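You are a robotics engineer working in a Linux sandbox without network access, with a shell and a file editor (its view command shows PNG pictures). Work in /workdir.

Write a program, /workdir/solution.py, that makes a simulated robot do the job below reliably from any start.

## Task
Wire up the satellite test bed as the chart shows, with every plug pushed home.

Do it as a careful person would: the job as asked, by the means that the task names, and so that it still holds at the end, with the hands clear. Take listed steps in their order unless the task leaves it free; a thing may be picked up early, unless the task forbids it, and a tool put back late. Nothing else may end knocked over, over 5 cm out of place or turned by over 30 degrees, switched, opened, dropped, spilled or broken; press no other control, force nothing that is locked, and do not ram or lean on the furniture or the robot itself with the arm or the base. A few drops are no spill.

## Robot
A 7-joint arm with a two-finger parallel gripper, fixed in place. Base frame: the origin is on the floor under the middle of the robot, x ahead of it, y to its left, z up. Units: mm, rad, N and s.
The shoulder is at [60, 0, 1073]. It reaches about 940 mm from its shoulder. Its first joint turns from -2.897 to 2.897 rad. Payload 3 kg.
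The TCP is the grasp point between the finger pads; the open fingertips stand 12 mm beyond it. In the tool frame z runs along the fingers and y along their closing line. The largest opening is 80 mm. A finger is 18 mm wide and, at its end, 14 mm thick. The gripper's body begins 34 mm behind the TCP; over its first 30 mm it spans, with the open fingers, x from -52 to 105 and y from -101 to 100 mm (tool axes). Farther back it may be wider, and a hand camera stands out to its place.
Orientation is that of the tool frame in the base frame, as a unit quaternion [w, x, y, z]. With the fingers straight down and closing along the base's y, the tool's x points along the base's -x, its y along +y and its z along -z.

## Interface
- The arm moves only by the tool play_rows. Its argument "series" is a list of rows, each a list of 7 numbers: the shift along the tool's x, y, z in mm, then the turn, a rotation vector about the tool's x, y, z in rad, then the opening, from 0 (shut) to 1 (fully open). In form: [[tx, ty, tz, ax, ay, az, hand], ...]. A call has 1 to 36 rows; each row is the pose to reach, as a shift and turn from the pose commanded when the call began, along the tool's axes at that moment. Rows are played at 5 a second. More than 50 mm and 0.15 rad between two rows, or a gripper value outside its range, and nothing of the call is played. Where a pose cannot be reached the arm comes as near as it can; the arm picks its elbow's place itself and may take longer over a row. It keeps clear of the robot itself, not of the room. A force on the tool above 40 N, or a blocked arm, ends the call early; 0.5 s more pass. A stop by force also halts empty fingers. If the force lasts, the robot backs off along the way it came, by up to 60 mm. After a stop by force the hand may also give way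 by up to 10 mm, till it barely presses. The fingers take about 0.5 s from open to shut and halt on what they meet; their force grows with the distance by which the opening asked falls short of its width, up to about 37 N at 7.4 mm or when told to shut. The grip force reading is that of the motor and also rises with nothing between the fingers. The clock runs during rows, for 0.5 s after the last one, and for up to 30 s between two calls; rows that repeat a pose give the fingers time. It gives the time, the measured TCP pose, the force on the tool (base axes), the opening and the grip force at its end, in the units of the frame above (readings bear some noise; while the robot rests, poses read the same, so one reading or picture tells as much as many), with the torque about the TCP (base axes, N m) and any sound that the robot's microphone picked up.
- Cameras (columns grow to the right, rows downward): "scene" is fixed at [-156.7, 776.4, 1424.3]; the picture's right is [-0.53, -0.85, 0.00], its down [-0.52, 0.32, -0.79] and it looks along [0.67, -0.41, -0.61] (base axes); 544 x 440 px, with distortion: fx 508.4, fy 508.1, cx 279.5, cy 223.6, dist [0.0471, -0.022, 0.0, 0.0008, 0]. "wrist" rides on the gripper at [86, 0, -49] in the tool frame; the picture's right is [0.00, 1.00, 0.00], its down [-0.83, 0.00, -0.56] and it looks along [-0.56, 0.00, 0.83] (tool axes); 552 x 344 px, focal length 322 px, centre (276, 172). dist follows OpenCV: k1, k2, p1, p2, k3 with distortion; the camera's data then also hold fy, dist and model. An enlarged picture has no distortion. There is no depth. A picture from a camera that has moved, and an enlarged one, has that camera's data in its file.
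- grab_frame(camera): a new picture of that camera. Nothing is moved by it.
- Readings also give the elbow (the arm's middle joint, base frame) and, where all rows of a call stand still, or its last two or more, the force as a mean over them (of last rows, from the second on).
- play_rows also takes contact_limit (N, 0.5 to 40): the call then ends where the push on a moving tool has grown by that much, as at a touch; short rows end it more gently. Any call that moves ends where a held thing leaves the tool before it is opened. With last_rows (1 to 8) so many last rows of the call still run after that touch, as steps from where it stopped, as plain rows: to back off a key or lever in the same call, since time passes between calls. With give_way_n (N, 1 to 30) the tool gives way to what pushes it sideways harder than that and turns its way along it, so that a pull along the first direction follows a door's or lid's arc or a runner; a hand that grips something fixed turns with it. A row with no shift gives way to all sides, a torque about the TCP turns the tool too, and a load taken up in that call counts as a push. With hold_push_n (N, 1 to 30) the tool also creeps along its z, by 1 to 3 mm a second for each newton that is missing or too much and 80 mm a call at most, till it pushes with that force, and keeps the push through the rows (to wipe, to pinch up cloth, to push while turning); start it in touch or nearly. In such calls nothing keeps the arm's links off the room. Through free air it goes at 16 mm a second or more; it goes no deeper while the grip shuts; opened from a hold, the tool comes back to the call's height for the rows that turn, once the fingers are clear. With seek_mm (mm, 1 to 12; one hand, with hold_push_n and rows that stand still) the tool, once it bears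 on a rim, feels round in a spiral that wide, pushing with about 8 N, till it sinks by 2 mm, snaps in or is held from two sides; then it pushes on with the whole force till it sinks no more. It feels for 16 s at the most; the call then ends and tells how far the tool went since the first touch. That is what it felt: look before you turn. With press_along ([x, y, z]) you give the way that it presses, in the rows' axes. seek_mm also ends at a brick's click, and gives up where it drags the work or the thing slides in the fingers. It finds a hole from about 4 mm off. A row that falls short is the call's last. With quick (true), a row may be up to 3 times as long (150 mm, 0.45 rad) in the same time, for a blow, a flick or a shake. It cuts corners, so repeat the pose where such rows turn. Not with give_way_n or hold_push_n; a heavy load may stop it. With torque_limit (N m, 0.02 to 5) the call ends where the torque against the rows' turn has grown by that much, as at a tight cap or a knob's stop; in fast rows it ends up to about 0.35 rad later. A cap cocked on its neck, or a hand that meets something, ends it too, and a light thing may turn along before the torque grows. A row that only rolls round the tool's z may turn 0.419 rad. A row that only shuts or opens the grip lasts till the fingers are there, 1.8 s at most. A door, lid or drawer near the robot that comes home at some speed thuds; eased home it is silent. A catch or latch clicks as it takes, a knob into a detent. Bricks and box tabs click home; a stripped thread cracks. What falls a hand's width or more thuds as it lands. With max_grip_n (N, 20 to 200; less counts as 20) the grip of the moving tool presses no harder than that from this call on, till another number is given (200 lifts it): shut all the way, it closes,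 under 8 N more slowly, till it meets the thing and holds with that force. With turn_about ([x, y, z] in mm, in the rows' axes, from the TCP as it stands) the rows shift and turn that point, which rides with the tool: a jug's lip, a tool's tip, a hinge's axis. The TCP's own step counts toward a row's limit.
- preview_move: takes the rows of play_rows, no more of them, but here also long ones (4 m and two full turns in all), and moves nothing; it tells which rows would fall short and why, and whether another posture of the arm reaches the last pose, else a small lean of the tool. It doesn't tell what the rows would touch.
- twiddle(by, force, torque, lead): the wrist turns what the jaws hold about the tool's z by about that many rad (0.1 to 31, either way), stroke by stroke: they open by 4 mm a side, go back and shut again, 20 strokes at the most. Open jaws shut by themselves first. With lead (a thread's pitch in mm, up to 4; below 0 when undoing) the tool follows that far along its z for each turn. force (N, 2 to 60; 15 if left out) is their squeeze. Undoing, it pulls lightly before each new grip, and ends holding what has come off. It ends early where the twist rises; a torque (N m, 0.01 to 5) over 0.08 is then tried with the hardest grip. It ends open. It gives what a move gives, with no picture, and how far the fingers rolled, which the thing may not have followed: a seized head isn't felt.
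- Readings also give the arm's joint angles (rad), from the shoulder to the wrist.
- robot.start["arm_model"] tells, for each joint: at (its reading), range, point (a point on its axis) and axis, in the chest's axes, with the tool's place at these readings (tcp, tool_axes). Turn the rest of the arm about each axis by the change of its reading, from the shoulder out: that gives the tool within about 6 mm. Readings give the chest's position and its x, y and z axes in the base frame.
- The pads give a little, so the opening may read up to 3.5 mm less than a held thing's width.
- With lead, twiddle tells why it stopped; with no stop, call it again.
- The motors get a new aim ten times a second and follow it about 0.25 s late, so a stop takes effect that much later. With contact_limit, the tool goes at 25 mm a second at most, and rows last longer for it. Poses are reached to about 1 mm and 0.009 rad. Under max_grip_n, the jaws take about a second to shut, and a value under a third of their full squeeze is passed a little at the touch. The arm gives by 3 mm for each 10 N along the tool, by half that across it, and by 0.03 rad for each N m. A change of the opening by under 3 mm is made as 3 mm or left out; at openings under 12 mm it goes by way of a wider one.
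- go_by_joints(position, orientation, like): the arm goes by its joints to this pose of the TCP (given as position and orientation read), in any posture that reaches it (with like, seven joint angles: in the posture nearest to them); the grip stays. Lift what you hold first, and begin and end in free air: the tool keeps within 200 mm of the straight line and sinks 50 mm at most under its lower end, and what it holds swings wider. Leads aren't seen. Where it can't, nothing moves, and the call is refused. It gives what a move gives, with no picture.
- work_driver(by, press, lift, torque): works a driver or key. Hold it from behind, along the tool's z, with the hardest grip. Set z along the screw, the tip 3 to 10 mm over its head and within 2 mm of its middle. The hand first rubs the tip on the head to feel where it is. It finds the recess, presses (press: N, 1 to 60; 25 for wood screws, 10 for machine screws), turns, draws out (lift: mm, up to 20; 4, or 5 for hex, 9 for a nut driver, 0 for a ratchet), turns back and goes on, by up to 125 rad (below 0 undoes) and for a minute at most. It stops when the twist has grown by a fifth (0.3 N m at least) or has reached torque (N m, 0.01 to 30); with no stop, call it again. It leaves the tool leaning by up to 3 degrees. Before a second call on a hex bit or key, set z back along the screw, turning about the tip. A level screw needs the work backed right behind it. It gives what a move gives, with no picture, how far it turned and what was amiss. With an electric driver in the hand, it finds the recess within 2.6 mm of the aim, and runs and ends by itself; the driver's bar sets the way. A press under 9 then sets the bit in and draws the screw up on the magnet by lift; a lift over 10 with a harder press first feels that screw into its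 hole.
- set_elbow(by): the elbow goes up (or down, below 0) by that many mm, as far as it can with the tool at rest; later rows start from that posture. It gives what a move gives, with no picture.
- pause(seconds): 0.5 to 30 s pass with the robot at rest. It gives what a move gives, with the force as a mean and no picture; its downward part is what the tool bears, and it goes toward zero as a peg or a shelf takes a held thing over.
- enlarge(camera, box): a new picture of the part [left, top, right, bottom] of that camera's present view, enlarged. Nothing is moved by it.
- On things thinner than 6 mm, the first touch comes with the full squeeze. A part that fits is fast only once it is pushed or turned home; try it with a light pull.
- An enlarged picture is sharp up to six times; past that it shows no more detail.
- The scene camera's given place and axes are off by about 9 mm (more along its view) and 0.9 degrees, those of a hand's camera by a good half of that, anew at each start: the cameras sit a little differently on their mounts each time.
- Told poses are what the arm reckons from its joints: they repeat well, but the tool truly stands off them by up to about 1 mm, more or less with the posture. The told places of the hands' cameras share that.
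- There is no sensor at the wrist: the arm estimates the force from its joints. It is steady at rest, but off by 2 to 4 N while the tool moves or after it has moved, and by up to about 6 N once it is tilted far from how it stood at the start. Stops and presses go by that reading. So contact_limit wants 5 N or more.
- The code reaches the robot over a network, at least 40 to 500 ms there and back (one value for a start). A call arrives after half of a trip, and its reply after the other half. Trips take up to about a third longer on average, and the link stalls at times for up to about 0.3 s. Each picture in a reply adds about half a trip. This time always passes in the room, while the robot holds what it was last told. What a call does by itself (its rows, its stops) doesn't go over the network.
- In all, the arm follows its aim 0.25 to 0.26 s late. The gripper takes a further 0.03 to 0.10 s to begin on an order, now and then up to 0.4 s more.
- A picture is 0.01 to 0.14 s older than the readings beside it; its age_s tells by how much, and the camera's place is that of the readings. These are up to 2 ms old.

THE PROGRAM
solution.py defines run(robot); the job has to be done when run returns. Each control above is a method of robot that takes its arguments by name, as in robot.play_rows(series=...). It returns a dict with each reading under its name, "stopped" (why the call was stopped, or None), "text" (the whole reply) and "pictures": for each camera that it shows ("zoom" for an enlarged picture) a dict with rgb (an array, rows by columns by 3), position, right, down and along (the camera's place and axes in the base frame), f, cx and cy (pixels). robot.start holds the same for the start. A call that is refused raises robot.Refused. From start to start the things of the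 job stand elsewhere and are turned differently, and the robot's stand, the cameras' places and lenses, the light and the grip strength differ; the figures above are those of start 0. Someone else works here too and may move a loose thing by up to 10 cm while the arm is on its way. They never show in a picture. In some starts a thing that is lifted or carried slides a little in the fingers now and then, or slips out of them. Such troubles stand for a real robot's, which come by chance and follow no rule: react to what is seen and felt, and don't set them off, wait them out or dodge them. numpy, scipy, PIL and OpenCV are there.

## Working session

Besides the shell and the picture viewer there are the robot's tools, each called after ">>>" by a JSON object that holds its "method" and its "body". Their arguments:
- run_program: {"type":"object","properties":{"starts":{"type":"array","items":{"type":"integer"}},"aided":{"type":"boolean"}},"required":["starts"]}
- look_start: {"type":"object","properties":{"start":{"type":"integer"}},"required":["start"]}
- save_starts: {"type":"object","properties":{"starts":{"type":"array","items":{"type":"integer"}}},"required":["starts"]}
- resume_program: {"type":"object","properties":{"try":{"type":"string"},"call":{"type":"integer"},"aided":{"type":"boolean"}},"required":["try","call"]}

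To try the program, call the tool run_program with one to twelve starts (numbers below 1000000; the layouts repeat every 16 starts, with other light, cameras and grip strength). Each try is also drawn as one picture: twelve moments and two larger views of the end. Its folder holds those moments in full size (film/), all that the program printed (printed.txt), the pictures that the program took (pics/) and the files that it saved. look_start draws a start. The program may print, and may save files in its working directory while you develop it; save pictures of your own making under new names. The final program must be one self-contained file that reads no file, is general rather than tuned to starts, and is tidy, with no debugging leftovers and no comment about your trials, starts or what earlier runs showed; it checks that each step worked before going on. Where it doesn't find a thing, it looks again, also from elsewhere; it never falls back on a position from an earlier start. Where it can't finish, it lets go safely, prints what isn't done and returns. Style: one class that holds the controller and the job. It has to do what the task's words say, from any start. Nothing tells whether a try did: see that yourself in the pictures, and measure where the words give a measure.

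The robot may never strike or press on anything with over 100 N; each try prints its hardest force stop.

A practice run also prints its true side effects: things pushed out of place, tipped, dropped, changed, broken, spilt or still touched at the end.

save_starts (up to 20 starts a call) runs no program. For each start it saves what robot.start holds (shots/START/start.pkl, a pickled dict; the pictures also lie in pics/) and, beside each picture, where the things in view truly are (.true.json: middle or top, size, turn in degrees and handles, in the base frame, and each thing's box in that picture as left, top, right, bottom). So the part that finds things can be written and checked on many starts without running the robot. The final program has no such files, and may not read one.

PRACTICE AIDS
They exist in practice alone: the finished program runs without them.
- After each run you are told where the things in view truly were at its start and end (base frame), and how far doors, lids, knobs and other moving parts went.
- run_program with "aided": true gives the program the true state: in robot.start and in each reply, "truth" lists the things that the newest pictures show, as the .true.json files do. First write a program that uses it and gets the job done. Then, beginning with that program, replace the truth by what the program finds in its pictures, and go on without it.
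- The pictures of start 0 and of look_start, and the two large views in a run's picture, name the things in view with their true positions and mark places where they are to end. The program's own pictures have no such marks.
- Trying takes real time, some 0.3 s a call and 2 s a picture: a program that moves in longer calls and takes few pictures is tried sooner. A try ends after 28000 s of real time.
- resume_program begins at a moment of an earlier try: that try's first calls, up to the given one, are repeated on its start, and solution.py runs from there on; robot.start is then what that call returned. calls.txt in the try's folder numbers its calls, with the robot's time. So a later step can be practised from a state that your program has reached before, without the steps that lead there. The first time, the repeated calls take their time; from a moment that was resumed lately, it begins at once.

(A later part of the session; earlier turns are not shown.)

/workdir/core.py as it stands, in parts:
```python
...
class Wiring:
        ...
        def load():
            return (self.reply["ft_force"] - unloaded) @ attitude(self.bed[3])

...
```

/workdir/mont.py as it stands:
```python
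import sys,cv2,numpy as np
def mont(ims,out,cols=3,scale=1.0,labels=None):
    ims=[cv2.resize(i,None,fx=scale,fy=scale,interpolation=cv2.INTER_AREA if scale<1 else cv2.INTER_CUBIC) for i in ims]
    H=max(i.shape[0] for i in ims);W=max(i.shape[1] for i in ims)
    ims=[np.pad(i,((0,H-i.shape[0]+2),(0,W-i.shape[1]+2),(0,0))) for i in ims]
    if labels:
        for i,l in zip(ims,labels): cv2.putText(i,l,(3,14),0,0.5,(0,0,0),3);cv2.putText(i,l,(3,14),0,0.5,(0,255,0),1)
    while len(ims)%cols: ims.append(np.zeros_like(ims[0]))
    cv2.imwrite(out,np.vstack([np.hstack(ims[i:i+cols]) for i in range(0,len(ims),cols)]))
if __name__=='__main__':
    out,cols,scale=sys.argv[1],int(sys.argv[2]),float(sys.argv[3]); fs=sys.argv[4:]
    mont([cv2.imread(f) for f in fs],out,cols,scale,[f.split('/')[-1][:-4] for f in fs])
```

```bash
cd /workdir && sed -n 480,880p solution.py
```

```text
    lying = [plug for plug in found if plug.socket is None][::-1]
    missing = list((Counter(SOCKET_KINDS) - Counter(plug.name for plug in found)).elements())
    if len(missing) > min(2, len(lying)):
        raise RuntimeError("not all plugs were found")
    covers = [min(lying, key=lambda plug: plug.name != name) for name in missing]
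    return [new_plug(name, plug.p, plug.R) for name, plug in zip(missing, covers)]


def pair_up(view, plugs, earlier, links):
    """Join plugs of one kind into leads by their cables and by how the leads lay before."""
    traces = [trace(view, plug, plugs) for plug in plugs]
    filled = {plug.socket for plug in plugs}

    def traced(i, j):
        return min(traces[i][j], traces[j][i], key=lambda found: found[0])

    def misfit(i, j):
        a, b = plugs[i], plugs[j]
        shifts = [length([a.p - c.p, b.p - d.p]) for lead in earlier for c, d in itertools.permutations(lead.plugs)]
        moved = min((np.sum(8 * np.tanh(shift / 15) + shift / 40) for shift in shifts),
                    default=length(a.p - b.p) / 20 + 5 * length(a.R[:, 0] - b.R[:, 0]))
        return min(traced(i, j)[0], 25) + moved + 5 * (at_odds(a, b, links, filled) or at_odds(b, a, links, filled))

    pairs = min(pairings(list(range(len(plugs)))), key=lambda pairs: sum(misfit(*pair) for pair in pairs))
    leads = []
    for i, j in pairs:
        ends, cable = [plugs[i], plugs[j]], traced(i, j)[1]
        leads.append(Record(plugs=ends, cable=likely_cable(*ends) if cable is None else cable))
    return leads


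def likely_cable(a, b):
    """Roughly the curve that the cable takes between two plugs."""
    t = np.linspace(0, 1, 70)[:, None]
    blend = t * t * (3 - 2 * t)
    chord = (1 - blend) * (a.p - BOOT * a.R[:, 0]) + blend * (b.p - BOOT * b.R[:, 0])
    curves = chord - np.arange(0, 900, 20)[:, None, None] * t * (1 - t) * ((1 - t) * a.R[:, 0] + t * b.R[:, 0])
    return curves[abs(length(np.diff(curves, axis=1)).sum(1) - CABLE_LENGTH).argmin()]


def spine(plug):
    return plug.p + np.outer(np.linspace(-BOOT, COLLAR + 4, 8), plug.R[:, 0])


def finger_room(plug, points):
    """How far the nearest of the points is, seen from above, from where the fingers go to take the plug."""
    local = abs((points - plug.p) @ attitude(heading(plug)))[:, :2]
    return length(np.maximum(0, local - [11, KINDS[plug.name].width / 2 + 19])).min(initial=999.0)


def next_step(leads, links, setbacks):
    """The plug to put in next and its socket: the start of the order that buries and drags the fewest plugs."""
    plugs = [plug for lead in leads for plug in lead.plugs]
    now = tuple(plug.socket for plug in plugs)

    @functools.cache
    def course(first, sockets):
        ends = [plugs[first + i] if socket is None else seated_plug(socket) for i, socket in enumerate(sockets)]
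        known = sockets == now[first:first + 2]
        return ends, known, leads[first // 2].cable if known else likely_cable(*ends)

    @functools.cache
    def fenced_in(k, first, sockets):
        _, known, cable = course(first, sockets)
        return (not known and k // 2 != first // 2
                and cv2.pointPolygonTest(np.float32(cable[:, :2]), tuple(plugs[k].p[:2]), True) > -15)

    @functools.cache
    def hindrance(k, first, sockets):
        ends, known, cable = course(first, sockets)
        if k // 2 == first // 2:
            cable = cable[8:-8]
        tail = plugs[k].p - np.outer([40, 70, 100], plugs[k].R[:, 0])
        lengthwise = np.exp(-(length((tail[:, None] - cable)[..., :2]).min(1) / 20) ** 2).mean()
        cost = (2 + 3 * lengthwise) * np.exp(-(finger_room(plugs[k], cable) / (6 if known else 22)) ** 2)
        for end in (end for end in ends if end is not plugs[k]):
            room = max(0, finger_room(plugs[k], spine(end)) - KINDS[end.name].width / 2 - 4)
            cost += (1.5 if end.socket is None else 4) * np.exp(-(room / (4 if known else 15)) ** 2)
        return cost

    @functools.cache
    def on_the_way(k, socket):
        right, left = sorted([plugs[k].p[1], SOCKETS[socket, 1]])
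        return [i for i, other in enumerate(plugs) if i // 2 != k // 2 and right < other.p[1] < left
                and length(leads[i // 2].cable[:, None] - leads[k // 2].cable).min() < 6]

    @functools.cache
    def effort(k, socket, first, fences):
        plug, mate = plugs[k], plugs[k ^ 1]
        way = (length(plug.p - SOCKETS[socket]) / 200) ** 2 * (1 + 1.3 * fences)
        if not first:
            return way
        aside = abs(mate.p[1] - SOCKETS[socket, 1])
        dragged = max(0, length(mate.p - SOCKETS[socket]) - 280) / 60
        crossed = (mate.p - plug.p) @ (plug.R + mate.R)[:, 1] * (socket - links[socket]) < 0
        passed = (mate.p[1] - plug.p[1]) * (SOCKETS[socket, 1] - mate.p[1]) > 0
        return way + dragged ** 2 + 4 * crossed + 2.5 * passed + aside / (300 if mate.p[0] > -85 else 1000)

    beam = {now: (0.0, ())}
    for _ in range(now.count(None)):
        following = {}
        for state, (spent, steps) in beam.items():
            for k in (k for k, socket in enumerate(state) if socket is None):
                first = state[k ^ 1] is None
                free = [s for s in links if SOCKET_KINDS[s] == plugs[k].name and not {s, links[s]} & set(state)]
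                cost = spent + sum(hindrance(k, i, state[i:i + 2]) for i in range(0, len(state), 2))
                cost += 0 if steps else 0.7 * setbacks(plugs[k])
                fences = sum(fenced_in(k, i, state[i:i + 2]) for i in range(0, len(state), 2))
                for socket in free if first else [links[state[k ^ 1]]]:
                    after = state[:k] + (socket,) + state[k + 1:]
                    swept_along = sum(state[i] is None for i in on_the_way(k, socket))
                    option = (cost + effort(k, socket, first, fences) + 2 * swept_along ** 2, steps + ((k, socket),))
                    following[after] = min(option, following.get(after, option))
        beam = dict(sorted(following.items(), key=lambda item: item[1])[:1500])
    k, socket = min(beam.values())[1][0]
    return plugs[k], socket


@functools.cache
def hand_points(opening):
    """Points on the underside of the fingers, the hand and its camera, in the tool's frame."""
    fingers = [[x, side * (opening / 2 + y), z] for side in (-1, 1) for x in (-9, 0, 9)
               for y, z in [(0, 12), (7, 12), (14, 12), (18, 0), (22, -12), (26, -24)]]
    rest = [grid([-17, 17], np.linspace(-101, 101, 13), [-34]), grid([-52], [-12, 12], [-47]),
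            grid([91], [-12, 0, 12], [-34])]
    return np.vstack([fingers] + [part.reshape(-1, 3) for part in rest])


def swept(points, start, end):
    return np.vstack([place + points for place in np.linspace(start, end, 2 + int(length(end - start) / 10))])


def collides(points, plugs):
    """Whether any point is in the bench, in or behind the boxes, or in or under one of the plugs."""
    x, y, z = points.T
    if ((z < 0.5) | (abs(y) < ROW_END + 4) & ((x > -2.5) & (z < BOX_HEIGHT + 3) | (x > 60))).any():
        return True
    for plug in plugs:
        along, aside, up = ((points - plug.p) @ plug.R).T
        kind, tail = KINDS[plug.name], BOOT + (3 if plug.socket is None else 15)
        half = np.where((along < -BODY - 2) | (along > COLLAR + 2), kind.hole[0] / 2, kind.width / 2)
        if ((along > -tail) & (along < COLLAR + kind.pin + 3) & (abs(aside) < half + 3) & (up < REST + 2)).any():
            return True
    return False


@functools.cache
def grip_styles(name):
    """Ways to take a plug, the plainest first.

    The fingers come down entry mm off their place on the plug's axis and slide there, which pushes a cable off the
    plug; with a raised floor they stay above cables on the bench.  A makeshift grip only serves to move the plug.
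    """
    kind, styles = KINDS[name], []
    approaches = [(0, entry) for entry in (0, 12, -12, 22, -22, 34, -34, 46)]
    approaches += [(skew, 0) for skew in (0.3, -0.3, 0.6, -0.6, np.pi)]
    for tilt, along, floor, roll, play, (skew, entry) in itertools.product(
            (0, 0.1, 0.2, 0.28, 0.35), (0, 3, -3, 6, -8, 11), (1.2, 4.6), (0, 0.12, -0.12), (4, 2.5), approaches):
        makeshift = bool(skew or abs(along) > 6 or (roll if kind.flat else floor > 2 and (tilt > 0.1 or roll)))
        cost = (tilt + 0.06 * abs(along) + 0.6 * (floor > 2) + 4 * abs(roll) + min(abs(skew), 0.5) + 0.3 * (play < 4)
                + 0.6 * (entry > 0) + 0.9 * (entry < 0) + 0.015 * abs(entry) + 3 * makeshift)
        styles.append(Record(cost=cost, turn=attitude(skew, 0, roll) @ facing(0, tilt), tilt=tilt, along=along,
                             floor=floor, entry=entry, makeshift=makeshift,
                             opening=kind.width * abs(np.cos(skew)) + 2 * BODY * abs(np.sin(skew)) + 2 * play))
    return sorted(styles, key=lambda style: style.cost)


def likeness(p, entry, tried):
    return sum(np.exp(-(length(entry - grip.entry) + length(p - grip.p)) / 15) for grip in tried)


def choose_grip(plug, socket, cables, others, reaches, tried):
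    """The best way to take a plug among these cables and other plugs, unlike those tried on it; None if none.

    A fouled grip gets a cable between the fingers along with the plug; one that lies lengthwise can't be pushed off.
    """
    def in_the_way(tcp, points, below=0):
        x, y, z = ((points - tcp) @ R).T
        return points[(abs(x) < 10.5) & (abs(y) < style.opening / 2 + 14.5) & (z < 12 + below)]

    along, aside, _ = ((cables - plug.p) @ attitude(heading(plug))).T
    over_plug = (abs(along) < 26) & (abs(aside) < KINDS[plug.name].width / 2 + 4)
    lengthwise = 2 * len(np.unique(np.round(along[over_plug] / 2))) > 26
    best, limit = None, np.inf
    for style in grip_styles(plug.name):
        if style.cost >= limit:
            break
        R = (attitude(heading(plug)) if style.makeshift else plug.R) @ style.turn
        hand = hand_points(style.opening) @ R.T
        pinch = plug.p + style.along * plug.R[:, 0]
        depth = max(3.0, (pinch[2] + hand[:, 2].min() - style.floor) / R[2, 2])
        p = pinch - depth * R[:, 2]
        entry = p + style.entry * direction(heading(plug)) + bool(style.entry) * (4.6 - style.floor) * Z
        met = in_the_way(p, cables, below=3 * (style.floor < 2))
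        blocked = len(met)
        if style.entry and not lengthwise:
            too_low, too_taut = met[:, 2] < 4.6, (met[:, 0] > -70) & (met[:, 2] > 20)
            blocked = len(in_the_way(entry, cables)) + np.sum(too_low | too_taut) / 3
        makeshift = style.makeshift or not reaches(SOCKETS[socket] - COLLAR * X + 6 * Z, facing(0, style.tilt))
        cost = (style.cost + len(met) / 100 + min(0.8 * blocked, 6.5) + blocked / 30 + 3 * (makeshift - style.makeshift)
                + max(0, depth - 10.5) + 2 * likeness(p, entry, tried) + sum(past.pull is None for past in tried))
        if cost < limit and reaches(p, R) and reaches(entry, R) and not collides(swept(hand, entry, p), others):
            best = Record(cost=cost, p=p, R=R, entry=entry, opening=style.opening, pull=None,
                          makeshift=makeshift, fouled=blocked > 3)
            limit = cost
    return best


def choose_tow(plug, cable, clutter, others, reaches, tried):
    """The best way to pinch a plug's own cable and draw the plug into the open; None if there is none."""
    if length(cable[0] - plug.p) > length(cable[-1] - plug.p):
        cable = cable[::-1]
    clutter, tows = np.vstack([clutter, cable[32:]]), []
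    for k, tilt, turn in itertools.product(range(3, 22), (0, 0.15, 0.3), (0, np.pi)):
        yaw = np.arctan2(*(cable[k - 2] - cable[k + 2])[1::-1])
        R = facing(yaw + turn, tilt)
        hand = hand_points(18) @ R.T
        p = np.r_[(cable[k] - R @ [6 * np.sign(tilt), 0, 12])[:2], 0.9 - hand[:, 2].min()]
        if not reaches(p, R):
            continue
        crowded = max(0, 8 - finger_room(new_plug(plug.name, cable[k], attitude(yaw)), clutter)) / 4
        for pull in np.outer([50, 70, 90, 110], direction(np.arctan2(*(cable[k] - plug.p)[1::-1]))):
            drawn = new_plug(plug.name, plug.p + pull, attitude(yaw))
            if drawn.p[0] > -215 and not collides(swept(hand, p, p + pull), others):
                ploughs = length((np.linspace(p, p + pull, 8)[:, None] - clutter)[..., :2]).min() < 18
                cost = (3.5 + 0.05 * k + tilt + crowded + length(pull) / 200 + 2 * likeness(p, p, tried)
                        + max(0, 12 - finger_room(drawn, clutter)) / 5 + 0.8 * ploughs)
                tows.append(Record(cost=cost, p=p, R=R, entry=p, opening=18, pull=pull))
    return min(tows, key=lambda tow: tow.cost, default=None)


def choose_topple(plug, cables, others, reaches, tried):
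    """The best way to push over a flat plug that stands on its side, with shut fingers; None if there is none."""
    pushes, across = [], direction(heading(plug) + np.pi / 2)
    for side, tilt, turn in itertools.product((1, -1), (0, 0.15, 0.3), np.arange(4) * np.pi / 2):
        R = facing(heading(plug) + turn, tilt)
        hand = hand_points(0) @ R.T
        over = np.r_[(plug.p - 12 * R[:, 2])[:2], plug.p[2] + 4 - hand[:, 2].min()]
        entry, p = over - 32 * side * across, over + 14 * side * across
        if reaches(entry, R) and reaches(p, R) and not collides(swept(hand, entry, p), others):
            crowded = np.sum(length((cables - plug.p - 20 * side * across)[:, :2]) < 14)
            cost = (1 + tilt + abs(np.sin(turn)) + side * np.sin(2 * lean(plug)) + min(crowded, 6) / 2
                    + 3 * likeness(p, entry, tried))
            pushes.append(Record(cost=cost, p=p, R=R, entry=entry, opening=0, pull=None))
    return min(pushes, key=lambda push: push.cost, default=None)


# ---------------------------------------------------------------- the robot

class Wiring:
    """The controller and the job."""

    def __init__(self, robot):
        self.robot = robot
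        self.shoulder = np.add(robot.start["chest position"], robot.start["arm_model"]["point"][1])
        self.reply = robot.start
        self.opening = min(80.0, robot.start["finger_gap"])
        self.bed = np.zeros(4)
        self.mount = np.zeros(6)
        self.cast = np.ones(3)
        self.links = {}
        self.leads = []
        self.seated = set()
        self.failed = []
        self.held = None
        self.aside = []
        self.hidden = dict.fromkeys(KINDS, 0)
        camera = robot.start["pictures"]["wrist"]
        self.camera = {**camera, "position": (camera["position"] - self.p) @ self.R,
                       **{axis: camera[axis] @ self.R for axis in ("right", "down", "along")}}

    # ------------------------------------------------------------ moving

    @property
    def p(self):
        return (self.reply["position"] - self.bed[:3]) @ attitude(self.bed[3])

    @property
    def R(self):
        return attitude(-self.bed[3]) @ Rotation.from_quat(np.roll(self.reply["orientation"], -1)).as_matrix()

    @property
    def snapped(self):
        return "snap" in str(self.reply.get("heard"))

    def from_shoulder(self, p):
        return p - (self.shoulder - self.bed[:3]) @ attitude(self.bed[3])

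    def reaches(self, p, R):
        """Whether the arm gets to this pose with its elbow still bent and its last joint off its stops."""
        wrist = self.from_shoulder(p - 207 * R[:, 2])
        x, y, z = wrist @ R
        twist = wrap(np.arctan2(-R[1, 0], -R[0, 0]) - np.arctan2(wrist[1], wrist[0]))
        return 200 < np.hypot(z, np.hypot(x, y) - 88) < 704 and -1.8 < twist < 2.3

    def play(self, poses, guard=None):
        rows = [[*pose.tolist(), float(self.opening / 80)] for pose in poses]
        self.reply = self.robot.play_rows(series=rows, **({"contact_limit": guard} if guard else {}))
        return not self.reply["stopped"] and "out of reach" not in self.reply["text"]

    def move(self, p=None, R=None, opening=None, step=25.0, guard=None, rest=0):
        """Go straight to a pose, by step mm a row, and rest there for some rows; False if that was cut short."""
        p = self.p if p is None else p
        R = self.R if R is None else R
        self.opening = self.opening if opening is None else opening
        for _ in range(6):
            whole = np.r_[(p - self.p) @ self.R, Rotation.from_matrix(self.R.T @ R).as_rotvec()]
            count = int(np.ceil(max(1, length(whole[:3]) / step, length(whole[3:]) / 0.13)))
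            parts = np.minimum(1, np.arange(1, count + rest + 1) / count)[:36]
            free = self.play(np.outer(parts, whole), guard)
            if not free or parts[-1] == 1:
                return free
        return False

    def settle(self, target, R, point=np.zeros(3), within=(0.8, 0.8, 0.4)):
        """Nudge the tool until a point of it stands on the target."""
        for _ in range(6):
            error = target - self.p - self.R @ point
            if (abs(error) < within).all():
                return
            self.move(target - R @ point - 0.3 * error, R, step=5, rest=1)

    def shut(self, squeeze):
        self.opening = 0
        self.reply = self.robot.play_rows(series=[[0.0] * 7] * 4, max_grip_n=squeeze)

    def unwind(self):
        """Bring the arm, high above the bench, into its plain posture with the elbow up."""
        yaw = self.bed[3]
        self.reply = self.robot.go_by_joints(
            position=(self.shoulder + 430 * direction(yaw) + 100 * Z).tolist(),
            orientation=np.roll(Rotation.from_matrix(facing(yaw)).as_quat(), 1).tolist(),
            like=[float(yaw), -0.3, 0.0, 2.2, 0.0, 1.2, 0.0])

    # ------------------------------------------------------------ looking

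    @property
    def lens(self):
        """The hand's camera in the tool's frame."""
        return view_of(self.camera, self.mount)

    @property
    def midline(self):
        """Where the camera sees the plane between the fingers, along the tool's y."""
        return np.median(self.aside) if self.aside else 0.0

    def aim(self, target, yaw, tilt, offset):
        """Bring the camera to target + offset (in the axes of yaw), or as near as the arm reaches."""
        R = facing(yaw, tilt)
        p = target + attitude(yaw) @ offset - R @ self.lens.p
        outward = self.from_shoulder(p) * [1, 1, 0]
        p = next((q for q in np.linspace(p, p - outward * (1 - 450 / length(outward)), 60) if self.reaches(q, R)), p)
        if self.move(p, R, rest=2) and abs(self.reply["joint angles"][2]) < 1.3:
            return
        self.withdraw()
        self.unwind()
        self.move(p, R, rest=2)
        if self.reply["stopped"]:
            raise RuntimeError("the arm was stopped on its way to a viewpoint")

    def picture(self, box):
        return self.robot.enlarge(camera="wrist", box=[float(edge) for edge in box])["pictures"]["zoom"]

    def studied(self, picture):
        return with_masks(view_of(picture, self.mount, self.bed), self.cast)

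    def close_view(self, target, zoom):
        """An enlarged view of what is round the target."""
        size = self.lens.size / zoom
        corner = np.clip(project(self.lens, (target - self.p) @ self.R) - size / 2, 0, self.lens.size - size)
        return self.studied(self.picture(np.r_[corner, corner + size].round()))

    def wide_picture(self):
        """The camera's whole view at twice its resolution."""
        half = self.lens.size / 2
        tiles = [[self.picture(np.r_[half * [i, j], half * [i + 1, j + 1]]) for i in range(2)] for j in range(2)]
        return {**tiles[0][0], "rgb": np.vstack([np.hstack([tile["rgb"] for tile in row]) for row in tiles])}

    # ------------------------------------------------------------ finding the bed and the chart

    def rough_beds(self):
        """Guesses at the bed's frame: from the scene camera, then from the hand's camera on a round."""
        yield rough_bed(view_of(self.robot.start["pictures"]["scene"]))
        for yaw in (0.4, 0.8, 1.2, 0.6, 0.0, -0.4, -0.8):
            self.bed = np.zeros(4)
            self.move(self.shoulder + 400 * direction(yaw) + 200 * Z, facing(yaw), rest=2)
            for camera in ("wrist", "scene"):
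                yield rough_bed(view_of(self.robot.grab_frame(camera=camera)["pictures"][camera]))

    def survey(self):
        """Find the bed's frame and the camera's true mount from views of the sockets from all round."""
        stations = [(0, 400, 0, 0.2), (230, 230, 0.5, 0.3), (200, 210, -0.3, 0.1), (50, 200, 0, -0.05),
                    (0, 200, 0, 0.45), (-200, 210, 0.3, 0.2), (-230, 230, -0.5, 0.3)]
        for bed in self.rough_beds():
            if bed is None:
                continue
            self.bed, self.mount, sightings = bed, np.zeros(6), []
            for left, distance, yaw, tilt in stations:
                self.aim(left * Y + 30 * Z, yaw, tilt, -distance * facing(0, tilt) @ self.lens.R[:, 2])
                picture = self.robot.grab_frame(camera="wrist")["pictures"]["wrist"]
                numbers, pixels = find_sockets(view_of(picture, self.mount, self.bed))
```

```bash
cd /workdir && sed -n 880,1295p solution.py
```

```text
                numbers, pixels = find_sockets(view_of(picture, self.mount, self.bed))
                if len(numbers) >= (3 if sightings else 7):
                    sightings.append((picture, numbers, pixels))
                    self.mount, self.bed, error = adjust_bed(sightings, self.mount, self.bed)
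                if not sightings or error > 1:
                    break
            if len(sightings) >= 5 and error < 0.5:
                self.cast = colour_cast(np.vstack([picture["rgb"][:120] for picture, _, _ in sightings]))
                return
        raise RuntimeError("the test bed wasn't found")

    def read_links(self):
        """Read the chart from one place after another until two readings agree."""
        readings = []
        for (tilt, back, height), left in itertools.product(((0.52, 270, 380), (0.6, 220, 330), (0.45, 320, 440)),
                                                            (40, -40, 160, -160)):
            self.aim(left * Y, 0, tilt, [-back, 0, height])
            links = read_chart(self.wide_picture()["rgb"], self.cast)
            if links and links in readings:
                self.links = dict(links + [link[::-1] for link in links])
                return
            readings.append(links)
        raise RuntimeError("the chart couldn't be read")

    # ------------------------------------------------------------ finding the leads

    def look_over(self):
        """Find all plugs, seated or lying, and which two belong to each lead."""
        stations = [(0, 620), (220, 520), (-220, 520), (0, 350), (300, 330), (-300, 330)]
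        places = grid(np.arange(-340, 100, 2), np.arange(-620, 620, 2), [REST]).reshape(-1, 3)
        places = places[(places[:, 0] < -6) | (abs(places[:, 1]) > ROW_END)]
        sighted, overview = [], None
        for left, height in stations:
            self.aim(left * Y, 0, -0.3, [-280, 0, height])
            view = self.studied(self.wide_picture())
            overview = overview or view
            plugs = [plug for plug in map(seated_plug, sorted(self.seated))
                     if cover(overview, overview.masks[plug.name], plug) > 0.25]
            clear = np.ones(len(places), bool)
            for plug in plugs:
                behind = view.p + (plug.p - view.p) * (view.p[2] - REST) / (view.p[2] - plug.p[2])
                clear &= length(places - behind) > KINDS[plug.name].width / 2 + 7
            sighted += [(score - 0.1 * sum(past.grip is None for past in self.tried_on(plug)), plug)
                        for name in KINDS for score, plug in find_plugs([view], name, places[clear])]
            sure = True
            for score, plug in sorted(sighted, key=lambda sighting: -sighting[0]):
                known = [other for other in plugs if other.name == plug.name]
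                if len(known) < SOCKET_KINDS.count(plug.name) and all(length(plug.p - k.p) > 13 for k in known):
                    plugs.append(plug)
                    sure = score > 1.15
            if sure and len(plugs) == len(SOCKETS):
                break
        plugs += covered_plugs(plugs)
        self.seated = {plug.socket for plug in plugs} - {None}
        self.leads = [lead for name in KINDS for lead in pair_up(
            overview, [plug for plug in plugs if plug.name == name],
            [lead for lead in self.leads if lead.plugs[0].name == name], self.links)]

    def inspect(self, plug):
        """The exact pose of a plug and the cables round it, from three sides; None if it isn't there any more."""
        yaw, views = np.clip(heading(plug), -0.8, 0.8), []
        yaw -= np.copysign(0.5, yaw) * (len(self.tried_on(plug)) % 3)
        for tilt, offset in ((-0.08, [-75, 85, 165]), (-0.08, [-75, -85, 165]), (0.15, [-155, 0, 145])):
            self.aim(plug.p, yaw, tilt, offset)
            views.append(self.close_view(plug.p + 8 * Z, 1.4))
        near = plug.p + grid(np.arange(-20, 21, 2), np.arange(-20, 21, 2), np.arange(0, 33, 4)).reshape(-1, 3)
        rolls = (0, 0.8, -0.8, np.pi / 2) if KINDS[plug.name].flat else (0,)
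        fits = [max((fit_plug(views, new_plug(plug.name, found.p, attitude(heading(found), 0, roll), plug.socket))
                     for roll in rolls), key=lambda fit: fit[1])
                for score, found in find_plugs(views, plug.name, near) if score > 0.9]
        fits = [found for found, share in fits if share > 0.35]
        if not fits:
            return None, None
        found = min(fits, key=lambda found: length(found.p - plug.p))
        if abs(found.p[2] - REST) < 0.9 and found.R[2, 2] > np.cos(0.03):
            found.R = attitude(heading(found))
        return found, cable_points(views, found)

    def still_there(self, plug, grip):
        """Whether what is to be gripped, the plug or its cable, still lies where it was found."""
        view = self.close_view(grip.p, 1.4)
        if grip.pull is not None:
            across = np.r_[grip.p[:2], 3] + np.outer(np.linspace(-6, 6, 13), grip.R[:, 1])
            return sample(view, view.masks[plug.name], across).max() > 0.5
        return cover(view, view.coloured, plug) > 0.8 and cover(view, view.masks[plug.name], plug) > 0.4

    def lead_of(self, plug):
        return next(lead for lead in self.leads if any(end is plug for end in lead.plugs))

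    def others(self, plug):
        return [other for lead in self.leads for other in lead.plugs if other is not plug]

    def clutter(self, plug):
        """Points on all other plugs and on the cables of all other leads."""
        cables = [lead.cable for lead in self.leads if lead is not self.lead_of(plug)]
        return np.vstack(cables + [spine(other) for other in self.others(plug)])

    def tried_on(self, plug):
        return [attempt for attempt in self.failed if length(attempt.p - plug.p) < 15]

    # ------------------------------------------------------------ handling a plug

    def in_hand(self):
        return new_plug(self.held.name, self.p + self.R @ self.held.p, self.R @ self.held.R)

    def held_boot(self):
        plug = self.in_hand()
        return boot_place(self.close_view(plug.p - 0.7 * BODY * plug.R[:, 0], 4.3), plug)

    def gap_fits(self):
        return abs(self.reply["finger_gap"] + 1.0 - KINDS[self.held.name].width) < 0.9

    def note_boot(self):
        """Note how the boot of a plug just taken looks; False if it is hidden, unless that keeps happening."""
        held, boot = self.held, self.held_boot()
        self.hidden[held.name] = self.hidden[held.name] + 1 if boot is None else 0
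        if boot is None:
            held.boot = BOOT_FOOT
            return self.hidden[held.name] > 2
        held.boot = np.clip(boot, BOOT_FOOT - 0.8, BOOT_FOOT + 0.8)
        self.aside.append(held.p[1] + boot[1])
        held.p[1] = self.midline
        return True

    def withdraw(self):
        """Lift the empty hand slowly out of the leads' reach; slacken and shed a cable that catches on a finger."""
        for aside, tilt in ((0, 0), (0, 0.5), (35, 0.5), (-70, 0.5), (35, 0), (0, 0.6), (0, 0)):
            self.move(self.p + self.R[:, 2] * max(0, 210 - self.p[2]) / self.R[2, 2], step=5, guard=8)
            if not self.reply["stopped"]:
                return
            x, y, z = self.p
            if z < 65:
                self.move(self.p + [-3, aside / 10, 0], opening=min(80, self.opening + 4), step=3, guard=10)
            elif x > -50:
                self.move(np.array([x - 50, y + aside, 90]), step=5, guard=12)
            else:
                slack = np.array([min(x + 60, -55), y + aside, 85 + 30 * tilt])
                self.move(slack, facing(0, tilt), opening=50, step=5, guard=12)
        raise RuntimeError("the hand is caught in the leads")

    def let_go(self, opening):
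        self.move(opening=min(80, max(self.reply["finger_gap"] + 8, opening)), rest=2)
        self.held = None
        self.withdraw()

    def close_on(self, plug, grip):
        """Go down to a grip and shut the fingers softly; False, with the hand lifted, if they got nothing."""
        entry, goal = np.array([grip.entry, grip.p]) - self.midline * grip.R[:, 1]
        self.move(entry - 65 * grip.R[:, 2] + 30 * Z, grip.R, grip.opening)
        self.move(entry - 65 * grip.R[:, 2], grip.R, step=20, rest=2)
        way = [entry + Z, goal + (entry[2] - goal[2]) * Z, goal] if length(entry - goal) else [goal + Z]
        if not (self.still_there(plug, grip) and all(self.move(p, grip.R, step=5, guard=8) for p in way)):
            self.withdraw()
            return False
        self.settle(goal, grip.R)
        self.shut(SOFT_GRIP)
        if self.reply["finger_gap"] < (5 if grip.pull is None else 0.5):
            self.let_go(grip.opening)
            return False
        return True

    def tow(self, plug, grip):
        """Draw a plug along the bench by its cable."""
        if self.close_on(plug, grip):
            self.move(self.p + 4 * Z + 0.1 * grip.pull, step=5, guard=8)
            self.move(self.p + 0.9 * grip.pull, step=5, guard=8)
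            self.move(opening=grip.opening, rest=2)
            self.move(self.p + 10 * Z - 15 * grip.pull / length(grip.pull), step=5, guard=8)
            self.withdraw()

    def take(self, plug, grip, cables):
        """Grip a lying plug and draw its pin out from under any cable; False if the fingers didn't get it."""
        if not self.close_on(plug, grip):
            return False
        alone = not grip.fouled and self.reply["finger_gap"] < KINDS[plug.name].width + 1
        if alone and not grip.makeshift:
            self.shut(FULL_GRIP)
        centre, axis = (plug.p - self.p) @ self.R, plug.R[:, 0] @ self.R
        self.held = Record(name=plug.name, p=np.array([centre[0], self.midline, centre[2]]),
                           R=facing(0, np.arctan2(axis[2], -axis[0])).T, height=self.p[2] - max(0, plug.p[2] - REST))
        self.held.sound = alone and not grip.makeshift and self.gap_fits() and self.note_boot()
        along, aside, up = ((cables - plug.p) @ plug.R).T
        tip = COLLAR + KINDS[plug.name].pin
        pushed_forward = (grip.p - grip.entry) @ plug.R[:, 0] > 5
        across_pin = (abs(aside) < 8) & (up > 0) & (along < tip + 3) & (along > (-BOOT if pushed_forward else 5))
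        if alone and across_pin.any():
            self.move(self.p + 3 * Z - (tip - 4) * direction(heading(plug)), step=5, guard=8)
        return True

    def carry(self, p, R):
        """Take the held plug to above this pose of the tool, clear of the seated plugs; False if the lead snags."""
        start, end = (np.r_[min(q[0], -70), q[1], 70] for q in (self.p, p))
        return (self.move(np.r_[self.p[:2], 45], step=5, guard=10) and self.move(start, step=5, guard=10)
                and self.move(end, R, step=20, guard=10))

    def holds_well(self):
        """Whether the plug sits in the fingers as when it was taken; a slide along its own axis is allowed for."""
        if not self.gap_fits():
            return False
        boot = self.held_boot()
        if boot is None:
            return self.hidden[self.held.name] > 0
        forward, _, up = boot - self.held.boot
        if abs(up) > 1.2 or not -7 < self.held.p @ self.held.R[:, 0] + forward < 8:
            return False
        if abs(forward) > 0.8:
            self.held.p += forward * self.held.R[:, 0]
        return True

    def free_places(self, plug, wish, opening):
        """Poses of the tool, well apart, that lay the held plug off the boxes and the leads and near the wish."""
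        held, others, clutter = self.in_hand(), self.others(plug), self.clutter(plug)
        mate = next(end for end in self.lead_of(plug).plugs if end is not plug)
        height = max(self.held.height + 0.5, 1.5 - (hand_points(opening) @ self.R[2]).min())
        options, places = [], []
        for x, aside, swing in itertools.product(range(-190, -70, 12), range(-144, 145, 12),
                                                 (0, 0.4, -0.4, 1.2, -1.2, 2, -2)):
            yaw = np.clip(heading(wish), -0.7, 0.7) + swing
            laid = new_plug(plug.name, np.array([x, wish.p[1] + aside, REST]), attitude(yaw))
            cost = (max(0, 20 - finger_room(laid, clutter)) / 4 + length(laid.p - wish.p) / 100 + 2 * abs(swing)
                    + abs(yaw) * max(0, x + 130) / 20 + max(0, length(laid.p - mate.p) - 280) / 10
                    + max(0, abs(laid.p[1]) - 400) / 10)
            turn = attitude(yaw - heading(held))
            options.append((cost, np.r_[(laid.p + turn @ (self.p - held.p))[:2], height], turn @ self.R))
        for _, p, R in sorted(options, key=lambda option: option[0]):
            if (len(places) < 3 and all(length(p - other) > 50 for other, _ in places) and self.reaches(p, R)
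                    and not collides(p + hand_points(opening) @ R.T, others)):
                places.append((p, R))
        return places or [(np.r_[self.p[:2], height], self.R)]

    def put_down(self, plug, wish=None):
        """Lay the held plug on the bench; where it comes to rest on something else, try another place."""
        opening = KINDS[plug.name].width + 20
        for p, R in self.free_places(plug, wish or self.in_hand(), opening):
            if self.reply["finger_gap"] < 2:
                break
            self.carry(p, R)
            self.move(np.r_[self.p[:2], p[2]], step=5, guard=7)
            if self.p[2] < p[2] + 8:
                break
        plug.p = self.in_hand().p
        self.let_go(opening)

    def drive_home(self, unloaded):
        """Push toward the boxes in stages until a plug snaps home or is stuck, then ease off; True on a snap.

        The arm sags as it pushes, so each stage rises a little; it also yields to sideways forces.
        """
        def load():
            return (self.reply["ft_force"] - unloaded) @ attitude(self.bed[3])

        start, stalls, snapped = self.p, 0, self.snapped
        while not (snapped and -load()[0] > 0.6 * PUSH) and stalls < 3 and self.p[0] - start[0] < 16:
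            before, (back, aside, up) = self.p, load()
            more = np.clip(((0.85 if snapped else 1) * PUSH + back) / ARM_STIFFNESS, -2, 8)
            shift = np.array([more, 0.15 * aside, 0.15 * up + 0.22 * more])
            if stalls and not snapped:
                turns = np.arange(1, 13) * np.pi / 3
                wiggle = shift + 1.5 * np.c_[0 * turns, np.cos(turns), np.sin(turns)]
                self.play(np.c_[np.vstack([wiggle, [shift] * 3]) @ self.R, np.zeros((15, 3))])
            else:
                self.move(self.p + shift, step=1.5, rest=2)
            stalls += self.p[0] - before[0] < 0.5
            snapped = snapped or self.snapped
        self.move(self.p + min(0, load()[0] + 2) / ARM_STIFFNESS * np.array([0.9, 0, 0.25]), step=3)
        return snapped or self.snapped

    def insert(self, socket):
        """Push the held plug into a socket; False if it couldn't be brought into the hole."""
        pin, R = KINDS[self.held.name].pin, self.held.R.T

        def short():
            return -COLLAR - self.in_hand().p[0]

        for left, up in ((0, 0), (0, 1.3), (0, -1.3), (1.5, 0), (-1.5, 0)):
            if not self.holds_well():
                break
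            tip = self.held.p + (COLLAR + pin) * self.held.R[:, 0]
            before = SOCKETS[socket] + [-4, left, up]
            if self.p[2] > 50 and not self.move(before - R @ tip - 8 * X, R, step=5, guard=10):
                break
            self.move(before - R @ tip, R, step=4, guard=8)
            self.settle(before, R, tip, (1.5, 0.45, 0.45))
            unloaded = np.array(self.reply["ft_force"])
            self.move(self.p + (short() - 5) * X, step=1.2, guard=7)
            if short() < 12 and (self.drive_home(unloaded) or self.holds_well() and short() < pin - 3):
                return True
            self.move(self.p - (pin + 5 - short()) * X, step=2)
        self.move(self.p - 15 * X, step=5)
        return False

    def stands_out(self, socket):
        """By how much the plug in a socket is short of home, from two views of its boot; nan if there is none."""
        plug, rays = seated_plug(socket), []
        for tilt, offset in ((0.3, [-150, 0, 115]), (-0.1, [-50, 0, 165])):
            self.aim(plug.p, 0, tilt, offset)
            view = self.close_view(plug.p, 3)
            foot = black_edge(view, plug, BOOT_RADIUS * Z - 4 * X, -X, Y, 26)
            ahead, _, down = plug.p + foot - view.p
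            rays.append((-BODY - foot[0], ahead / down))
        (far, shallow), (near, steep) = rays
        return (near * shallow - far * steep) / (shallow - steep)

    def press_home(self, socket, out):
        """Push a plug on by its rear face, with the fingers astride its boot; by how much it then feels short."""
        rear, edge = SOCKETS[socket] - (COLLAR + BODY + out + 3) * X - 3 * Z, [-9, self.midline, 12]
        R = facing(0, next((tilt for tilt in (0, 0.1, 0.2) if self.reaches(rear + 15 * X, facing(0, tilt))), 0.3))
        p, short = rear - R @ edge, np.nan
        self.move(p + 65 * Z, R, opening=20)
        if self.move(p, R, step=5, guard=8):
            self.settle(p, R)
            self.move(opening=9, rest=3)
            unloaded = np.array(self.reply["ft_force"])
            self.move(self.p + 4 * X, step=1.5)
            self.drive_home(unloaded)
            short = -COLLAR - BODY - (self.p + self.R @ edge)[0]
            self.move(self.p - 3 * X, opening=20, rest=2)
        self.withdraw()
        return short

    def secure(self, socket):
        """See that the plug in a socket is home, and press it on if it isn't."""
        self.seated.add(socket)
        for _ in range(3):
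            out = self.stands_out(socket)
            if -2.5 < out < 0.7:
                return True
            short = self.press_home(socket, out if 0 < out < 12 else 8)
            if short < -3:
                self.seated.discard(socket)
                return False
            if short < 1:
                return True
        return False

    def connect(self, plug, socket):
        """One attempt at bringing a lying plug into its socket, or at least into the open."""
        exact, cables = self.inspect(plug)
        if exact and socket_holding(exact) is not None:
            self.secure(socket_holding(exact))
            return
        setting = self.others(plug), self.reaches, [past.grip for past in self.tried_on(plug) if past.grip]
        hold = tow = topple = None
        on_its_side = exact and abs(lean(exact)) > 0.8
        if exact:
            hold = choose_grip(exact, socket, cables, *setting)
        if on_its_side and all(past.grip.opening for past in self.failed[-2:] if past.grip):
            topple = choose_topple(exact, cables, *setting)
        if exact or self.tried_on(plug):
            tow = choose_tow(exact or plug, self.lead_of(plug).cable, self.clutter(plug), *setting)
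        grip = min(filter(None, (hold, tow, topple)), key=lambda option: option.cost, default=None)
        self.failed.append(Record(p=plug.p, grip=grip))
        if grip is None:
            return
        if grip is tow:
            self.tow(exact or plug, grip)
        elif grip is topple:
            self.close_on(exact, grip)
        elif self.take(exact, grip, cables):
            R = self.held.R.T
            if self.held.sound and self.carry(SOCKETS[socket] - R @ self.held.p, R) and self.insert(socket):
                self.let_go(KINDS[plug.name].width + 8)
                self.failed.pop()
                plug.p = seated_plug(socket).p
                self.secure(socket)
            else:
                self.put_down(plug, seated_plug(socket) if on_its_side and not grip.fouled else None)

    def unplug(self, plug):
        """Pull a plug out of its socket and lay it down."""
        exact, cables = self.inspect(plug)
        grip = exact and choose_grip(plug, plug.socket, cables, self.others(plug), self.reaches, [])
        if grip and self.take(plug, grip, cables):
            self.shut(FULL_GRIP)
            if self.move(self.p - 25 * X, step=2):
                self.seated.discard(plug.socket)
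                self.put_down(plug)
            else:
                self.let_go(grip.opening)

    # ------------------------------------------------------------ the job

    def wire(self):
        self.survey()
        self.read_links()
        for _ in range(50):
            self.look_over()
            miswired = [plug for lead in self.leads for plug, mate in itertools.permutations(lead.plugs)
                        if at_odds(plug, mate, self.links, self.seated)]
            if miswired:
                self.unplug(miswired[0])
            elif len(self.seated) < len(SOCKETS):
                self.connect(*next_step(self.leads, self.links, lambda plug: len(self.tried_on(plug))))
            else:
                loose = [socket + 1 for socket in range(len(SOCKETS)) if not self.secure(socket)]
                if not loose:
                    return
                if len(self.seated) == len(SOCKETS):
                    raise RuntimeError(f"the plugs in sockets {loose} may not be home")
        raise RuntimeError("too many attempts failed")

    def work(self):
        try:
            self.wire()
            print("The test bed is wired as the chart shows, with every plug home.")
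        except (RuntimeError, ValueError, self.robot.Refused) as trouble:
            empty = [socket + 1 for socket in range(len(SOCKETS)) if socket not in self.seated]
            print(f"Not finished: {trouble}. Sockets without a plug, counted from the left: {empty}.")
            if self.held:
                self.move(np.r_[self.p[:2], self.held.height], step=5, guard=7)
                self.move(opening=self.reply["finger_gap"] + 8, rest=2)
        self.move(self.p + 80 * Z, step=5, guard=10)


def run(robot):
    Wiring(robot).work()
```

```bash
cd /workdir && for d in runs/02[56]_*; do echo $d $(awk '{print $4}' $d/calls.txt | sort | uniq -c | tr '\n' ' '); done; awk 'NF>4' runs/026_start111/calls.txt | head -20; cat runs/026_start111/pics/$(ls runs/026_start111/pics | grep json | sed -n 100p)
```

```text
runs/025_start102 220 enlarge 7 grab_frame 366 play_rows
runs/025_start103 204 enlarge 7 grab_frame 392 play_rows
runs/025_start105 216 enlarge 7 grab_frame 349 play_rows
runs/025_start107 188 enlarge 7 grab_frame 367 play_rows
runs/025_start108 216 enlarge 7 grab_frame 357 play_rows
runs/025_start99 217 enlarge 7 grab_frame 414 play_rows
runs/026_start100 229 enlarge 7 grab_frame 435 play_rows
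runs/026_start104 278 enlarge 7 grab_frame 442 play_rows
runs/026_start106 188 enlarge 7 grab_frame 358 play_rows
runs/026_start109 188 enlarge 7 grab_frame 355 play_rows
runs/026_start111 255 enlarge 8 grab_frame 501 play_rows
runs/026_start113 180 enlarge 7 grab_frame 344 play_rows
{"position": [726.9, 75.8, 911.9], "right": [-0.7931, 0.6091, -0.0014], "down": [0.5302, 0.6914, 0.4908], "along": [0.2999, 0.3885, -0.8713], "f": 451.4, "cx": 165.3, "cy": 196.5, "age_s": 0.022}
```

```bash
cd /workdir && cat > cnt.py <<'E'
import sys,glob,json,numpy as np,cv2
for d in sys.argv[1:]:
    s=''
    for f in sorted(glob.glob(d+'/pics/*_zoom.json')):
        j=json.load(open(f)); 
        s+='' 
        z=j['f']; p=j['position'][2]
        s+= 'H' if z>1200 else ('s' if z>850 else ('W' if z>560 else 'i'))
    s=s.replace('WWWW','|').replace('iiii','G').replace('iii','g').replace('ss','S')
    print(d,s)
E
python cnt.py runs/02[56]_*
```

```text
runs/025_start102 |||GHHS|GHHS|GHHS||GHHS||GHHS||GHHS||GHHS||GHHS||GHHS||GHHS||G|GHHS|GHHS|SSSSSSSSSSSS
runs/025_start103 |||GHHS|GHHS|GHHS|GHHS|GHHS|GHHS|GHHS|GHHS|GHHS|GHHS|GHHS|G|G|G|GHHS|SSSSSSSSSSSS
runs/025_start105 |||GHHS|GHHS||GHHS||GHHS||GHHS||GHHS||GHHS||GHHS||GHHS||GHHS||GHHS|GHHS|SSSSSSSSSSSS
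runs/025_start107 |||GHHS|GHHS|GHHS|GHHS|GHHS|GHHS|GHHS|GHHS|GHHS|GHHS|G|GHHS|GHHS|SSSSSSSSSSSS
runs/025_start108 |||GHHS|GHHS|GHHS||GHHS||GHHS||GHHS||GHHS||GHHS||GHHS||G|GHHS|GHHS|GHHS|SSSSSSSSSSSS
runs/025_start99 |||GHHS|GHH|GHHS|GHHS|GHHS|GHHS|GHHS|GH|GHHS|||GHHS|GHHS|GHHS|GHHS|GH|GHHHS|SSSSSSSSSSSS
runs/026_start100 |||GHHS|G|GHHS|GHHS|GHHS|GHHS|GHHS|G|GHHS|GHHS|GH|GHHS|G|G|GHHS|GHHS|G|GHHS|SSSSSSSSSSSS
runs/026_start104 |||GHHS|GH|GHHS|G|GHHS|GHHS|GHHS|GHHS|G|||GHHS|GHHS|||G|||GHHS|||GHHS|||G|G|GH|GHHS|GHHS|SSSSSSSSSSSS
runs/026_start106 |||GHHS|GHHS|GHHS|GHHS|GHHS|GHHS|GHHS|GHHS|GHHS|GHHS|GHHS|G|GHHS|SSSSSSSSSSSS
runs/026_start109 |||GHHS|GHHS|GHHS|GHHS|GHHS|GHHS|GHHS|GHHS|GHHS|G|GHHS|GHHS|GHHS|SSSSSSSSSSSS
runs/026_start111 |||GHHS|G|G|GHHS|GHHS|GHHS|GHHS|GHHS|GHHS|G|G|GHHS|G|GHHS|GHHS|GHHS|GH|GH|G|GH|GHHS|SSSSSSSSSSSS
runs/026_start113 |||GHHS|GHHS|GHHS|GHHS|GHHS|GHHS|GHHS|GHHS|GHHS|GHHS|GHHS|GHHS|SSSSSSSSSSSS
```

View /workdir/runs/026_start111/film.png

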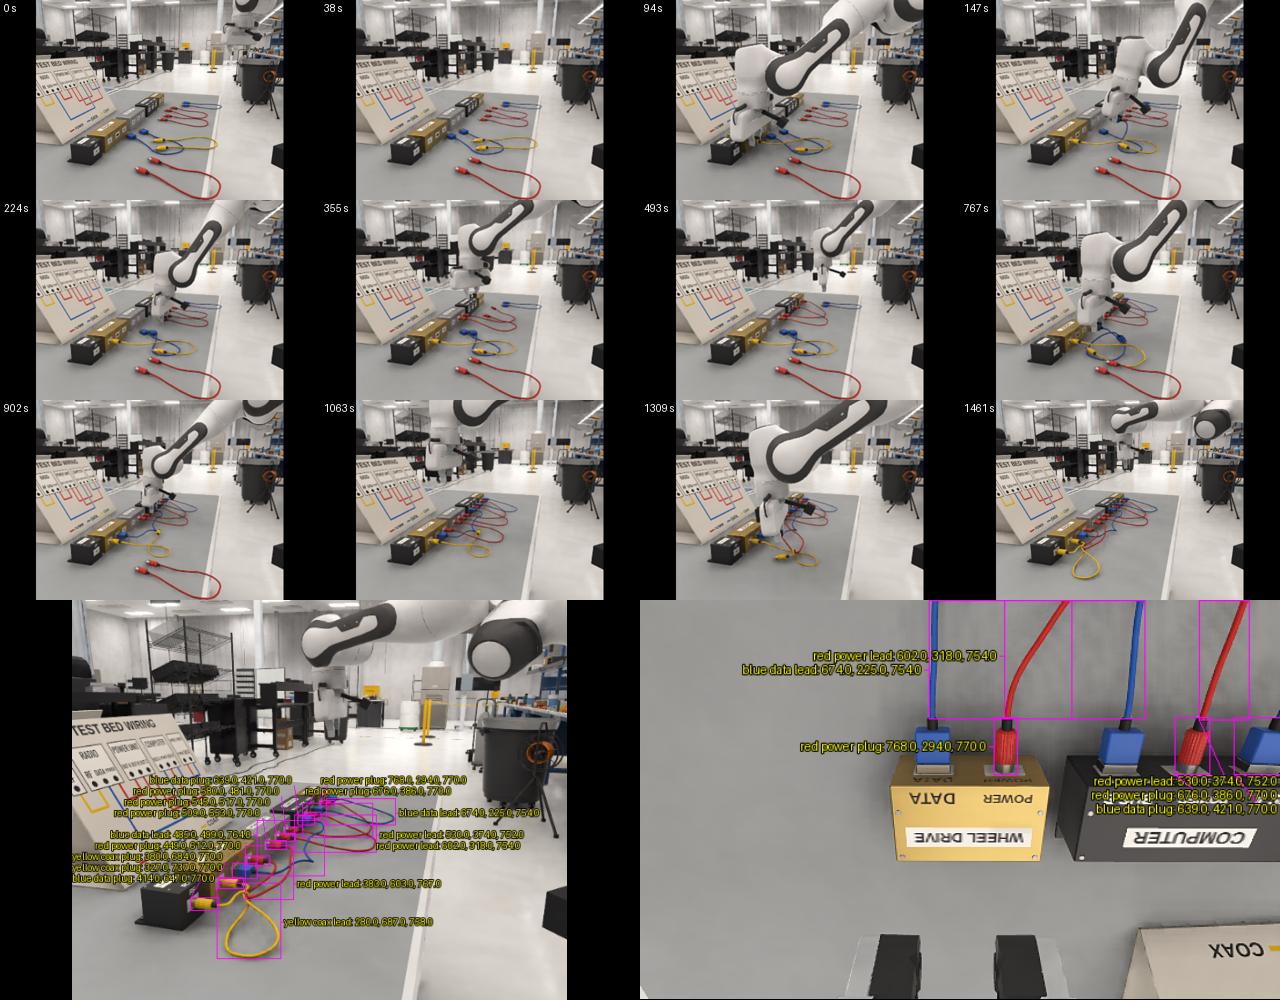

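```bash
cd /workdir && cat > cnt2.py <<'E'
import sys,glob,json,re,cv2
from mont import mont
ims=[];ls=[]
for d in sys.argv[1:]:
    fs=sorted(glob.glob(d+'/pics/*_zoom.json')); s=''
    for f in fs:
        z=json.load(open(f))['f']
        s+= 'H' if z>1200 else ('s' if z>850 else ('W' if z>560 else 'i'))
    calls=[l.split() for l in open(d+'/calls.txt')]
    for m in re.finditer(r'iH+W',s):
        for k in range(m.start(),m.end()-1):
            ims.append(cv2.resize(cv2.imread(fs[k][:-4]+'png'),(320,200),interpolation=cv2.INTER_AREA)); ls.append(d[14:]+' '+fs[k].split('/')[-1][:3])
mont(ims,'/tmp/h.png',4,1.0,ls)
E
python cnt2.py runs/02[56]_*
```

```text
(no output)
```

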